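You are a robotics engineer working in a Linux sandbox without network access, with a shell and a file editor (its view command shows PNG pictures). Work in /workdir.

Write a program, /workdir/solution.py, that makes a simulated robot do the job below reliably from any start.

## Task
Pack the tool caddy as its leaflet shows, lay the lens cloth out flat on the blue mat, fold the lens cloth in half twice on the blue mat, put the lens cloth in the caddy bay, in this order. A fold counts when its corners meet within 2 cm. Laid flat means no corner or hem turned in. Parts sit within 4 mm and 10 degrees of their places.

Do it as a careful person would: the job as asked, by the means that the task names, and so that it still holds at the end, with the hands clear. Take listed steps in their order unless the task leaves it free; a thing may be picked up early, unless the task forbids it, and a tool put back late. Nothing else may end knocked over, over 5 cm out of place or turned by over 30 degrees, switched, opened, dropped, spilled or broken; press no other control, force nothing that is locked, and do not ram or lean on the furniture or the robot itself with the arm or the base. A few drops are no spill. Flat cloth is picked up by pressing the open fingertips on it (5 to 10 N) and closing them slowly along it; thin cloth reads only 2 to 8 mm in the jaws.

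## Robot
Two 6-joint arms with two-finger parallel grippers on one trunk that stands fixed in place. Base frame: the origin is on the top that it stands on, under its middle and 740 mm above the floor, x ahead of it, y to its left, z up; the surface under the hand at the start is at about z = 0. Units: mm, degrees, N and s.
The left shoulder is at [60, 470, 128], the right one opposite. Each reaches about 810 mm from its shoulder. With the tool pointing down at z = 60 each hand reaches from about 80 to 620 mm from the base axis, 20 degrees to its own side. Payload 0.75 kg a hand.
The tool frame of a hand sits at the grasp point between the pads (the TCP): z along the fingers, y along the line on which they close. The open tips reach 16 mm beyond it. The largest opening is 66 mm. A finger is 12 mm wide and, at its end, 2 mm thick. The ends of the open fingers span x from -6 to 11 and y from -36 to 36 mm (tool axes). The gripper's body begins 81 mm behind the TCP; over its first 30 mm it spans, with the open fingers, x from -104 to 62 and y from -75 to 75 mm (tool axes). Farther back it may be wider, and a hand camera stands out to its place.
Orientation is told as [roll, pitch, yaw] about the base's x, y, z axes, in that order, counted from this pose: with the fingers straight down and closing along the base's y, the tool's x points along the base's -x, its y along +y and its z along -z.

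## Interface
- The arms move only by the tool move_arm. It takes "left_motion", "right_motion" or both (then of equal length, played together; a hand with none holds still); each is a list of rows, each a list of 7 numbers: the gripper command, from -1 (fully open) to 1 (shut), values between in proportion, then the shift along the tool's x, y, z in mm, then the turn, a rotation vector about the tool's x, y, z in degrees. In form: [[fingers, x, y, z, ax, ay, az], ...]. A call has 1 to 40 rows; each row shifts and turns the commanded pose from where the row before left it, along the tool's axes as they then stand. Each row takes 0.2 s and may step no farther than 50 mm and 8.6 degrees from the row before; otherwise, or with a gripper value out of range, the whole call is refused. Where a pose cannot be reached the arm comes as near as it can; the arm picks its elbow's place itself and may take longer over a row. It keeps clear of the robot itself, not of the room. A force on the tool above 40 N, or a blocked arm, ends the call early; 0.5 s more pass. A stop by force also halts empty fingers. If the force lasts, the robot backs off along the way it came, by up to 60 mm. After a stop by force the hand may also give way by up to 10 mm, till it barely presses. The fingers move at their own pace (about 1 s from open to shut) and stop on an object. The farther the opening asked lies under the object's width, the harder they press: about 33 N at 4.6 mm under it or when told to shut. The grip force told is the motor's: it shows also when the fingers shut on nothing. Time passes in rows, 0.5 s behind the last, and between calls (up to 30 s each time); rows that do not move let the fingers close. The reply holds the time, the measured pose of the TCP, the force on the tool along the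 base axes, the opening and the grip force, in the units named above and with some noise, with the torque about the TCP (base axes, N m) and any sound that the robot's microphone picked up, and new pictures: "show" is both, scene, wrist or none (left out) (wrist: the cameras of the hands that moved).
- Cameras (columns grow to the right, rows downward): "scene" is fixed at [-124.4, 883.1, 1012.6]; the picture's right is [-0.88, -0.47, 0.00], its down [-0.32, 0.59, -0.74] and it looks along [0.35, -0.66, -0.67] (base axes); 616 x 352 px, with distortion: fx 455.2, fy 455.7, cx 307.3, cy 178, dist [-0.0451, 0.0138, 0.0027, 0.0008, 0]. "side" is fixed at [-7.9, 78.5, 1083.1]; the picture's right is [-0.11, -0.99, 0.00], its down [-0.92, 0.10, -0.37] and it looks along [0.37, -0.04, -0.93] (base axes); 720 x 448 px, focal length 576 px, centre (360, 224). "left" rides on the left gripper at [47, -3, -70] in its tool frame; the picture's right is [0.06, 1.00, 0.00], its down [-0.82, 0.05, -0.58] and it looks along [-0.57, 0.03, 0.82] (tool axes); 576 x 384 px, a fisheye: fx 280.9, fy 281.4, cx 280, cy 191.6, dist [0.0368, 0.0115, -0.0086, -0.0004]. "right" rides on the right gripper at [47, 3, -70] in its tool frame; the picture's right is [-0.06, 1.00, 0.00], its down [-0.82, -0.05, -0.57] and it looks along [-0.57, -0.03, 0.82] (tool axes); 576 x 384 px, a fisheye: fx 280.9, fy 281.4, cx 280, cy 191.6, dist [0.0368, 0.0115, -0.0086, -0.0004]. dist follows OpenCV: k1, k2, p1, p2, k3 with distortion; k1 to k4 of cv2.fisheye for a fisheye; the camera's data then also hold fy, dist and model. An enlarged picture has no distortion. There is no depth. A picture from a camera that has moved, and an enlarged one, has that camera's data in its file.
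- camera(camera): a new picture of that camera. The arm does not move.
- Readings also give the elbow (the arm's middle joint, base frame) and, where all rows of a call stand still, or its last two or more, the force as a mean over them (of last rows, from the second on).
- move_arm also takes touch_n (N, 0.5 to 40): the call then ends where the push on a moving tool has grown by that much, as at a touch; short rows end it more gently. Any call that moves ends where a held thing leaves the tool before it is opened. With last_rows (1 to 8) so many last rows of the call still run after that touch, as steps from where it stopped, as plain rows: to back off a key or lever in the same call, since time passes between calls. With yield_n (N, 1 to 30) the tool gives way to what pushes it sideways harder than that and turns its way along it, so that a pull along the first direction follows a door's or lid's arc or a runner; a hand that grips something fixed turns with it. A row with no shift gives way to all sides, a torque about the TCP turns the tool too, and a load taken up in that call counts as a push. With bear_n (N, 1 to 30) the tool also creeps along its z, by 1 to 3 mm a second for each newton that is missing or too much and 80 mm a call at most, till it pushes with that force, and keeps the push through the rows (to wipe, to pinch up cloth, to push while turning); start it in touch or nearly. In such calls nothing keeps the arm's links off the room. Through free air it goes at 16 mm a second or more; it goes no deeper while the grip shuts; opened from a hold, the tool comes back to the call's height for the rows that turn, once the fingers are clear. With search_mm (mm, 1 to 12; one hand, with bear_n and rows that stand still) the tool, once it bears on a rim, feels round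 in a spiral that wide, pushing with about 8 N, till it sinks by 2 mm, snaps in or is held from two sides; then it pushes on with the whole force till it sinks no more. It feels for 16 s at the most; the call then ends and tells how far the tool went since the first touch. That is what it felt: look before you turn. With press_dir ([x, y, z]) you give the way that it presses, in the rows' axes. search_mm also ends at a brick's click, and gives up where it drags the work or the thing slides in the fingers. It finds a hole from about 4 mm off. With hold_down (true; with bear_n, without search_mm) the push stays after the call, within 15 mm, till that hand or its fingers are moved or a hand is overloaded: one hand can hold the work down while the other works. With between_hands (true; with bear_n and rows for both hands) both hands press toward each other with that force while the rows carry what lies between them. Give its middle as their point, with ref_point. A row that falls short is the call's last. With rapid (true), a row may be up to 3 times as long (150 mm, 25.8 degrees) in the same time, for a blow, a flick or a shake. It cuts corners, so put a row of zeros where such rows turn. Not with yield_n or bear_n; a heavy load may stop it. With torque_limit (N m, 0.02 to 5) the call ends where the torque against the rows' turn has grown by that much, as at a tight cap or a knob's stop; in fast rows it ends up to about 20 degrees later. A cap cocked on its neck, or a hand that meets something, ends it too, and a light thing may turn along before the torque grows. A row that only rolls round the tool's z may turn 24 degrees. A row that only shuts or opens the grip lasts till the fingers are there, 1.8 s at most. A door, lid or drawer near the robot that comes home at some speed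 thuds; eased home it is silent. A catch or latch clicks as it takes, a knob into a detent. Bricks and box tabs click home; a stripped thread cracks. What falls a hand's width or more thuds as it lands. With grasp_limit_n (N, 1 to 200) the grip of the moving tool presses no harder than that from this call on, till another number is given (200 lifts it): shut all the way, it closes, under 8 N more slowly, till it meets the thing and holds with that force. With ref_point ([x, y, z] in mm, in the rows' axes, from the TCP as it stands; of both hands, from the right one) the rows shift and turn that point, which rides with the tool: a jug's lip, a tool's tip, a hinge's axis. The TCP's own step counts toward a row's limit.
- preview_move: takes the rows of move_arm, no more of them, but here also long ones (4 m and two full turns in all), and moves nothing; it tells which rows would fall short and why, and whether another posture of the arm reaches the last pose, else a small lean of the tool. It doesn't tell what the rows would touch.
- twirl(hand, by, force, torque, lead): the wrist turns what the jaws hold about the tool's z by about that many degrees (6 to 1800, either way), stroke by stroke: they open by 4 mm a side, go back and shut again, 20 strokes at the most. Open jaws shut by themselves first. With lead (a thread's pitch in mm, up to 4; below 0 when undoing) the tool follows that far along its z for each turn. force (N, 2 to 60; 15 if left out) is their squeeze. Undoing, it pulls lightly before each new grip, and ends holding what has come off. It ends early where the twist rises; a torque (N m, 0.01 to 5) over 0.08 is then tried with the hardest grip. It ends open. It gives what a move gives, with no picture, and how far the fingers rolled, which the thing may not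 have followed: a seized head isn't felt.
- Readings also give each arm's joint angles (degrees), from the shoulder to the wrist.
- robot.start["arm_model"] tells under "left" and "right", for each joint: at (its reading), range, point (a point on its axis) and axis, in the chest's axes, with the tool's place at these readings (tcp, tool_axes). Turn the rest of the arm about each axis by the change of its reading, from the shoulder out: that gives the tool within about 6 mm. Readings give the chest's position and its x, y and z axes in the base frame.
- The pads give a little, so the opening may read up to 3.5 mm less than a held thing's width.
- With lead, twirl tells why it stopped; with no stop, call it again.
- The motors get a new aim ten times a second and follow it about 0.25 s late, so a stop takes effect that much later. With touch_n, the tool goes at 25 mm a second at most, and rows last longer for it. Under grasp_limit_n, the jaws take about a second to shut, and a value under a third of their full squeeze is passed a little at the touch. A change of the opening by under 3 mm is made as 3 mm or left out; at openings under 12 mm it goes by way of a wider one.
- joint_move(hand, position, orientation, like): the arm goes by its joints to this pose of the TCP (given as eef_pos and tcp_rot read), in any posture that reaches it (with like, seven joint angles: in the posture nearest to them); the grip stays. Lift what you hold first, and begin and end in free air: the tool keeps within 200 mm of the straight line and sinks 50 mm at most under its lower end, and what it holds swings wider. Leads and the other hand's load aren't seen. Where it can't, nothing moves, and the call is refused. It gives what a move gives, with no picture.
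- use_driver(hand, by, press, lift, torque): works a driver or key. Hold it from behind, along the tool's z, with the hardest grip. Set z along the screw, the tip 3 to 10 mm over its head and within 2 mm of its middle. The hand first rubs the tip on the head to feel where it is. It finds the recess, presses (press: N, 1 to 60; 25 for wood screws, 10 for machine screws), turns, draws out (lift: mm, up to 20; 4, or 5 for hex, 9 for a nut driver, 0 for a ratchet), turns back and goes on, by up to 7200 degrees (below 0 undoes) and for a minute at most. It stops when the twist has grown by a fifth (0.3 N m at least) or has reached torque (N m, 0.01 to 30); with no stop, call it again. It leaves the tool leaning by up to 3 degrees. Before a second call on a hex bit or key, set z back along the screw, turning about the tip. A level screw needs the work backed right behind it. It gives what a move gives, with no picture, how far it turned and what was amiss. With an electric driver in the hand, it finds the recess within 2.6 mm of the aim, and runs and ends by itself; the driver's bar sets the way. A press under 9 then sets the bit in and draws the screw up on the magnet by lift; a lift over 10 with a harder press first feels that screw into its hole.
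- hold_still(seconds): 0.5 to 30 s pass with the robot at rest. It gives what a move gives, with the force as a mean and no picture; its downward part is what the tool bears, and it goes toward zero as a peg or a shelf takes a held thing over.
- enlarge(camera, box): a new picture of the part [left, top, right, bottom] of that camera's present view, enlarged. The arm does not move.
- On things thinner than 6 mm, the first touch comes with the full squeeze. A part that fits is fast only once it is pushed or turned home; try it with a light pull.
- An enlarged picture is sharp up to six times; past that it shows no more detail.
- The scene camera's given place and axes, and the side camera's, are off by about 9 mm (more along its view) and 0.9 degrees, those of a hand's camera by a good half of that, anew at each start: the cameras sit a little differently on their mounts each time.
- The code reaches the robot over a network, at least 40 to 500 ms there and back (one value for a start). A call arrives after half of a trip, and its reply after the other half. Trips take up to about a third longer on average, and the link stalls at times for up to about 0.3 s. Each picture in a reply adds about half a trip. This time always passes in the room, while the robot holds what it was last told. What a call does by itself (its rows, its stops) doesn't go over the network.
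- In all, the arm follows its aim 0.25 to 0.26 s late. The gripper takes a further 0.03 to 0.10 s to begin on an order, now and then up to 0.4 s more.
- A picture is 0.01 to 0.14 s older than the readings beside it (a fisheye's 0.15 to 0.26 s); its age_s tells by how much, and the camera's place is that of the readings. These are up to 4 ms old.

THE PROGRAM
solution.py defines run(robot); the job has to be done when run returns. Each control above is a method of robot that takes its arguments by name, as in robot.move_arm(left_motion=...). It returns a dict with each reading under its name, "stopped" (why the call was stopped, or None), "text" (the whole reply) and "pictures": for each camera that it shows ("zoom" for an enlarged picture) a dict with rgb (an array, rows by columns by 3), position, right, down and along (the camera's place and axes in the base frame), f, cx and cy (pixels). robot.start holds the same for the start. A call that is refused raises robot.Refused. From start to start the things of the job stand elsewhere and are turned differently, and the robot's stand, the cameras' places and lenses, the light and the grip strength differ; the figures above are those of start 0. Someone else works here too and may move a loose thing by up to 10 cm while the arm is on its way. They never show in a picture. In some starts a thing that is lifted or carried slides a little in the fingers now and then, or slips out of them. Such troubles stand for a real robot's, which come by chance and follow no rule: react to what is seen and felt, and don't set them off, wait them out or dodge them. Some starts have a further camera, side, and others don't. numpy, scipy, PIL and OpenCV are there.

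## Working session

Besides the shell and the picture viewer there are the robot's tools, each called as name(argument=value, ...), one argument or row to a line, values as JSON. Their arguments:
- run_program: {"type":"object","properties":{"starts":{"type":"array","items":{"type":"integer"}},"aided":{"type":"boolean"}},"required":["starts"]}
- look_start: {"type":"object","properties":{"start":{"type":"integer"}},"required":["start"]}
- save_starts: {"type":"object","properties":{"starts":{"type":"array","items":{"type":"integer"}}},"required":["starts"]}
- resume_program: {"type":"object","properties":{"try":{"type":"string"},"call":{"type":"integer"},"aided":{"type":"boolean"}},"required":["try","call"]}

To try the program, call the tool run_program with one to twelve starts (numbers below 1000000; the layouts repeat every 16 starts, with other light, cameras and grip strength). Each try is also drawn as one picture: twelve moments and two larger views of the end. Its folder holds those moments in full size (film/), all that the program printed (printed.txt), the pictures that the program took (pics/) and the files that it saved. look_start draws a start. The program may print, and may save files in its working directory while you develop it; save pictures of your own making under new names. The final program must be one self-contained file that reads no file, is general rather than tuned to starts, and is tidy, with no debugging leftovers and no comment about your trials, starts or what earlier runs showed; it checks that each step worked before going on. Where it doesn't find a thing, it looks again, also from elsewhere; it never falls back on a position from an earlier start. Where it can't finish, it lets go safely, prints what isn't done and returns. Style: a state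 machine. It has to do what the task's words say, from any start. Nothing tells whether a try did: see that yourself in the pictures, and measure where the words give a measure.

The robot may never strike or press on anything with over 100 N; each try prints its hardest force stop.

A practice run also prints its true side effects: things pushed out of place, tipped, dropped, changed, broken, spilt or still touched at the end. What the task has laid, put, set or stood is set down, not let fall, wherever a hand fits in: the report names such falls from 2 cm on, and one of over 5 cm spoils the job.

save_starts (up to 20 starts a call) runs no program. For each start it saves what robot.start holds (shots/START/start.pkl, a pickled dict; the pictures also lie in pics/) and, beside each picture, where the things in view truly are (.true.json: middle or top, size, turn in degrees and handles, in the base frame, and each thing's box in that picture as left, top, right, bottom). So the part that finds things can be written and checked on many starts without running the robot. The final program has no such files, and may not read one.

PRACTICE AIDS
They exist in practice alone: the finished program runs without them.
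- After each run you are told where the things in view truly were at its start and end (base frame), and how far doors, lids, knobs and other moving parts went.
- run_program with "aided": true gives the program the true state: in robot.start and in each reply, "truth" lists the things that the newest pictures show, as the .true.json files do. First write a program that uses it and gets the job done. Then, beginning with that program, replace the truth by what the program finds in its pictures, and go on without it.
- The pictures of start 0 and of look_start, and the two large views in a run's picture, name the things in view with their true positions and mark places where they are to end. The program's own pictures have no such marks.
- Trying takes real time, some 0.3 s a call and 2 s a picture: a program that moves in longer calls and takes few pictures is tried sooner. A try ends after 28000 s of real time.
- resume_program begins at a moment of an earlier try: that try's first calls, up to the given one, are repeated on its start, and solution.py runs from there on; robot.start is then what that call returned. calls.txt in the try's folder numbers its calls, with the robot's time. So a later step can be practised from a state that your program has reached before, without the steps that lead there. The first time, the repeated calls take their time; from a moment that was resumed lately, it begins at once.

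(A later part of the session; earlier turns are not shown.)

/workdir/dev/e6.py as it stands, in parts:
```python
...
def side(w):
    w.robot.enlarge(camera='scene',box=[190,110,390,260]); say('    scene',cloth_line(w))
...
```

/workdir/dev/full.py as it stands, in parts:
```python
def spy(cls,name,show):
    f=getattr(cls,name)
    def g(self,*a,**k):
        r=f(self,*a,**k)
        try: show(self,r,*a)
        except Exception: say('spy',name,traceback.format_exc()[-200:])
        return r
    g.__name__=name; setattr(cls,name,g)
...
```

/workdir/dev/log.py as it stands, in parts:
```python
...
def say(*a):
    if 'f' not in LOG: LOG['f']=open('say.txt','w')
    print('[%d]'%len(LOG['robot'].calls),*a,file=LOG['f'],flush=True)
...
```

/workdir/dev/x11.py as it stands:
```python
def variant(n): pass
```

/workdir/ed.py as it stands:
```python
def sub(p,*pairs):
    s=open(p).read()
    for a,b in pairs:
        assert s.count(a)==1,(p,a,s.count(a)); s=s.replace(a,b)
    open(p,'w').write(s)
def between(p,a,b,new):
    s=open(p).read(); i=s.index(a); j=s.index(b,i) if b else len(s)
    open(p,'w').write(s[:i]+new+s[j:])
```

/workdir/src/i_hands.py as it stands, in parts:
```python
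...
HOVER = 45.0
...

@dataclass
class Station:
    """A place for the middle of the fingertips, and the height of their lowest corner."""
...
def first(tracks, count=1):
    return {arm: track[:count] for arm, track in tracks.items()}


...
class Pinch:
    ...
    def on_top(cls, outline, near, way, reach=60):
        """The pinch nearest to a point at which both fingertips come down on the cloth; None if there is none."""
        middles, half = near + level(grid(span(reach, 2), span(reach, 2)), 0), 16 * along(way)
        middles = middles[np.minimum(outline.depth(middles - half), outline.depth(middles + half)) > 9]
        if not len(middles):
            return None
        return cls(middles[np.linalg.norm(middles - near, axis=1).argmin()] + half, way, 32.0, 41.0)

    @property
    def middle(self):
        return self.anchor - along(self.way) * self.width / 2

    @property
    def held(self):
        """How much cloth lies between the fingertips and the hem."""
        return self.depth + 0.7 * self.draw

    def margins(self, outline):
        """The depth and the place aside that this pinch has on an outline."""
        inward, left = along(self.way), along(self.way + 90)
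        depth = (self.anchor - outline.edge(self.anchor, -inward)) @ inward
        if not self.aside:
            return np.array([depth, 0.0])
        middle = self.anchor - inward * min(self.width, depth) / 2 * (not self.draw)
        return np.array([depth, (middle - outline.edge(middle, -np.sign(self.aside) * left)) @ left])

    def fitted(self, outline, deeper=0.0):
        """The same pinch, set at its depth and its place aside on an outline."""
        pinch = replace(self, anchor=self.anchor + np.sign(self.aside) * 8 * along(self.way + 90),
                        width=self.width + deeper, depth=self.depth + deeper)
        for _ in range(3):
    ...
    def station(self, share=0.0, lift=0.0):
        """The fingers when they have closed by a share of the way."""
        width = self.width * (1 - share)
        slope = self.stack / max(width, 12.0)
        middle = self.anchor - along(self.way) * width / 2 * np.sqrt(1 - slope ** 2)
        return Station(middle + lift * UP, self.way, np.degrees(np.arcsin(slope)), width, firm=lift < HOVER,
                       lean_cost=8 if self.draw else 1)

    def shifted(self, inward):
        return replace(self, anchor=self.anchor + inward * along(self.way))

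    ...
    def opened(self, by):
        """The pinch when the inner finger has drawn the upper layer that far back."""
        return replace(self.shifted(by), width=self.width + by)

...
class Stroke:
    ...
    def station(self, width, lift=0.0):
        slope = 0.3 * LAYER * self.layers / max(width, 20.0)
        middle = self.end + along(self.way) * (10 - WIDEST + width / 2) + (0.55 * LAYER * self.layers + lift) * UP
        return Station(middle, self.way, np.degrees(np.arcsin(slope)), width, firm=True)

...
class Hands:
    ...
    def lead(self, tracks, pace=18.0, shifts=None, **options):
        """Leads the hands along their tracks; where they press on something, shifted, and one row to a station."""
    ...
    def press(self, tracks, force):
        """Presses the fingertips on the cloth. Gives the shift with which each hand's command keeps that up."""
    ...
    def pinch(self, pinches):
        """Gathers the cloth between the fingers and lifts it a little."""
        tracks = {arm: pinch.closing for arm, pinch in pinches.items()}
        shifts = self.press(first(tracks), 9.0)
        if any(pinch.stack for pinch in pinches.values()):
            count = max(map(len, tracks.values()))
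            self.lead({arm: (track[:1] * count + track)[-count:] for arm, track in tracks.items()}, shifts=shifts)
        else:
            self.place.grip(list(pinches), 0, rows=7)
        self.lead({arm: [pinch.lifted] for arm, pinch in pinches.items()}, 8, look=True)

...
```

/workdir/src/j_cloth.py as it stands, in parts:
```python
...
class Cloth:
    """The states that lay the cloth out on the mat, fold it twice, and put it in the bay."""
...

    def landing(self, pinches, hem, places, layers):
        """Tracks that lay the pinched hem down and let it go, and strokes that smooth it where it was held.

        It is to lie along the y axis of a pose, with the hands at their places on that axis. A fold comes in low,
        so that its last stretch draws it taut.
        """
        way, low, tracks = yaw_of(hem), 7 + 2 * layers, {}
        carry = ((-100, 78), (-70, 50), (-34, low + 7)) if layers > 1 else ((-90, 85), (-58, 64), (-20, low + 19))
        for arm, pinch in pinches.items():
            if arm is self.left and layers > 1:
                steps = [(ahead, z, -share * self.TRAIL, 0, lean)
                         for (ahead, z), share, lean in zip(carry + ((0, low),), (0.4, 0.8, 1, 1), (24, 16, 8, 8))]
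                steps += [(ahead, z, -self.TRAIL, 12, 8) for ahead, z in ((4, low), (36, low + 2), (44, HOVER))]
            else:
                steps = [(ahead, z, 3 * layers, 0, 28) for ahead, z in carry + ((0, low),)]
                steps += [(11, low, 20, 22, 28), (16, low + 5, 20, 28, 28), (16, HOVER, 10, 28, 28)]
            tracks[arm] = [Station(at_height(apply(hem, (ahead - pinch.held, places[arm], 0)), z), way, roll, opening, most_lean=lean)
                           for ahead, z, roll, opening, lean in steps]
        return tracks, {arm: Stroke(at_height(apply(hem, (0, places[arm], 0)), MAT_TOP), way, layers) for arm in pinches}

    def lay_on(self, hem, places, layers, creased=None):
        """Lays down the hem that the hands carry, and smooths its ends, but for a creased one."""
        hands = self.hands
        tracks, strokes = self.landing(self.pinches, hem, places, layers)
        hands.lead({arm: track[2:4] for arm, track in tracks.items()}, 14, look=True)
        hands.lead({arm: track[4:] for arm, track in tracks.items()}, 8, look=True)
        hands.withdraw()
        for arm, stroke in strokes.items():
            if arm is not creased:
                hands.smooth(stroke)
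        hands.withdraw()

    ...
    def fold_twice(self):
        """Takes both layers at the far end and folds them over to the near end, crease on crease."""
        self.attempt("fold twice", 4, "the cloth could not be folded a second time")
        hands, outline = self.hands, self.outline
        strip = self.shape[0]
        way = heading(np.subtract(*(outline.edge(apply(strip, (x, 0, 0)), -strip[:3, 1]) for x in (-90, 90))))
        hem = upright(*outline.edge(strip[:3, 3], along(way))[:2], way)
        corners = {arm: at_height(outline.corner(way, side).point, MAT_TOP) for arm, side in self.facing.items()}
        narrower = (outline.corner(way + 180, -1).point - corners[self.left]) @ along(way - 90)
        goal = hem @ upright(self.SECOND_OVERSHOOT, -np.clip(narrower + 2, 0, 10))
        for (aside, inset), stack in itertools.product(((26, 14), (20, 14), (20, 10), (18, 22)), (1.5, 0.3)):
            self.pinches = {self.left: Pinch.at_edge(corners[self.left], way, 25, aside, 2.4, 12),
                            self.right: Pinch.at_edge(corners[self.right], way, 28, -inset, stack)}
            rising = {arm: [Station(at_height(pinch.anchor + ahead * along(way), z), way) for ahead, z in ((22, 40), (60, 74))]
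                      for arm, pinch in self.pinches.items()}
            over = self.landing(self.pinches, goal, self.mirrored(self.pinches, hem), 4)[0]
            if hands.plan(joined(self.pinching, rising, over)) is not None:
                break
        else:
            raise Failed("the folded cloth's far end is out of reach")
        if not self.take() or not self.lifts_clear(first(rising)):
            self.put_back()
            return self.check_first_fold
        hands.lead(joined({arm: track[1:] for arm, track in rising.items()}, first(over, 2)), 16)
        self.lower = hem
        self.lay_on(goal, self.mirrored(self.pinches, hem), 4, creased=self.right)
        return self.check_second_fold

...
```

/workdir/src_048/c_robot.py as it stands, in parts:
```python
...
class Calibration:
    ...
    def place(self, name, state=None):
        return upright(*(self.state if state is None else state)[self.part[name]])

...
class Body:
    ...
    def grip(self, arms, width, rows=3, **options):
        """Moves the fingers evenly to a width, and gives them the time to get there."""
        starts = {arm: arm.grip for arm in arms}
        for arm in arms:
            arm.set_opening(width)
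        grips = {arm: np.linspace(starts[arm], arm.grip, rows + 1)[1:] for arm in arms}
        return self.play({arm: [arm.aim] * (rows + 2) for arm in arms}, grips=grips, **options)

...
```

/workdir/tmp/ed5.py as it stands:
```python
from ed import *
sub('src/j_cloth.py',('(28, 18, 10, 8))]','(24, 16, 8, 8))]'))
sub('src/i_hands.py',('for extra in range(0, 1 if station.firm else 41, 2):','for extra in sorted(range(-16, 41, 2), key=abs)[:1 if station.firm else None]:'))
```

```bash
cd /workdir && cat > tmp/ed6.py <<'EOF'
from ed import *
between('src/i_hands.py','''    @property
    def closing(self):''','''    @property
    def lifted''','''    @property
    def drawing(self):
        """The stations from the first touch until the upper layer is drawn back."""
        return [replace(self.opened(min(by, self.draw)), stack=1.0).station() for by in np.arange(0, self.draw + 8, 4.0) if self.draw]

    @property
    def sweeping(self):
        """The stations from there until the fingers are shut.

        Where the outer finger bears the whole push, the hand trails, and its command leads by as much.
        """
        leading = self.opened(self.draw).shifted(6.0 * bool(self.draw))
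        return [leading.station(share) for share in [*np.linspace(0, 1, int(leading.width / 4.5) + 1), 1, 1]]

''')
between('src/i_hands.py','''        tracks = {arm: pinch.closing for''','''        self.lead({arm: [pinch.lifted]''','''        tracks = {arm: pinch.drawing + pinch.sweeping for arm, pinch in pinches.items()}
        shifts = self.press(first(tracks), 9.0)
        if any(pinch.stack for pinch in pinches.values()):
            self.lead(ending_together(tracks), shifts=shifts)
            # A layer that slides under the inner finger wedges the jaws: that finger has to bear more of the push.
            again = {arm: pinch.sweeping[::-1] + replace(pinch, stack=pinch.stack - 0.7).sweeping
                     for arm, pinch in pinches.items() if arm.opening > 7.3}
            if again:
                self.lead(ending_together(again), shifts=shifts)
        else:
            self.place.grip(list(pinches), 0, rows=7)
''')
sub('src/i_hands.py',('''@dataclass
class Hold:''','''def ending_together(tracks):
    """Tracks of which the shorter waits at its first station."""
    count = max(map(len, tracks.values()))
    return {arm: (track[:1] * count + track)[-count:] for arm, track in tracks.items()}


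@dataclass
class Hold:'''))
sub('src/j_cloth.py',
('''            if arm is self.left and layers > 1:
                steps = [(ahead, z, -share''','''            if self.trails(arm, layers):
                steps = [(ahead - 4, z, -share'''),
('''((4, low), (36, low + 2), (44, HOVER))''','''((0, low), (32, low + 2), (40, HOVER))'''),
('''    def landing(self,''','''    STROKE_ALL = True

    def trails(self, arm, layers):
        """Whether a hand lays a fold with its fingers slanting back, which leaves no kink. Only the left has room to."""
        return arm is self.left and layers > 1

    def landing(self,'''),
('''            if arm is not creased:''','''            if arm is not creased and (self.STROKE_ALL or not self.trails(arm, layers)):'''),
('-np.clip(narrower + 2, 0, 10)','-np.clip(narrower + 4, 0, 12)'))
open('dev/x11.py','w').write('''def variant(n):
    Cloth.STROKE_ALL=not n%2; say('variant',n,Cloth.STROKE_ALL)
def lead_spy(h,r,tracks,*a):
    if len(next(iter(tracks.values())))>9 and all(t[-1].opening==0 for t in tracks.values()): say('    swept',*['%s o%.1f'%(a.side[0],a.opening) for a in tracks])
spy(Hands,'lead',lead_spy)
''')
EOF
PYTHONPATH=.:$PYTHONPATH python3 tmp/ed6.py; grep -n "def follow" -A32 src/c_robot.py | grep -n "40\|chunk\|range" ; python3 build.py dev/log.py dev/why.py dev/full.py dev/x10.py dev/var.py dev/x11.py && python3 dryc.py 0 1 7 && python3 dryp.py 9 && grep -c swept tmp/dry1.txt
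```

```text
1:407:    def follow(self, paths, look=False, free=True, **options):
2:408-        """Leads each arm along its poses. In free air, the outcome teaches it its friction."""
3:409-        for arm in paths:
17:423-        for _ in range(tries + 1):
===== 0
{} 310
===== 1
{} 289
===== 7
{} 291
===== 9
{'solder spool': 2, 'left battery': 2} 338
3
```

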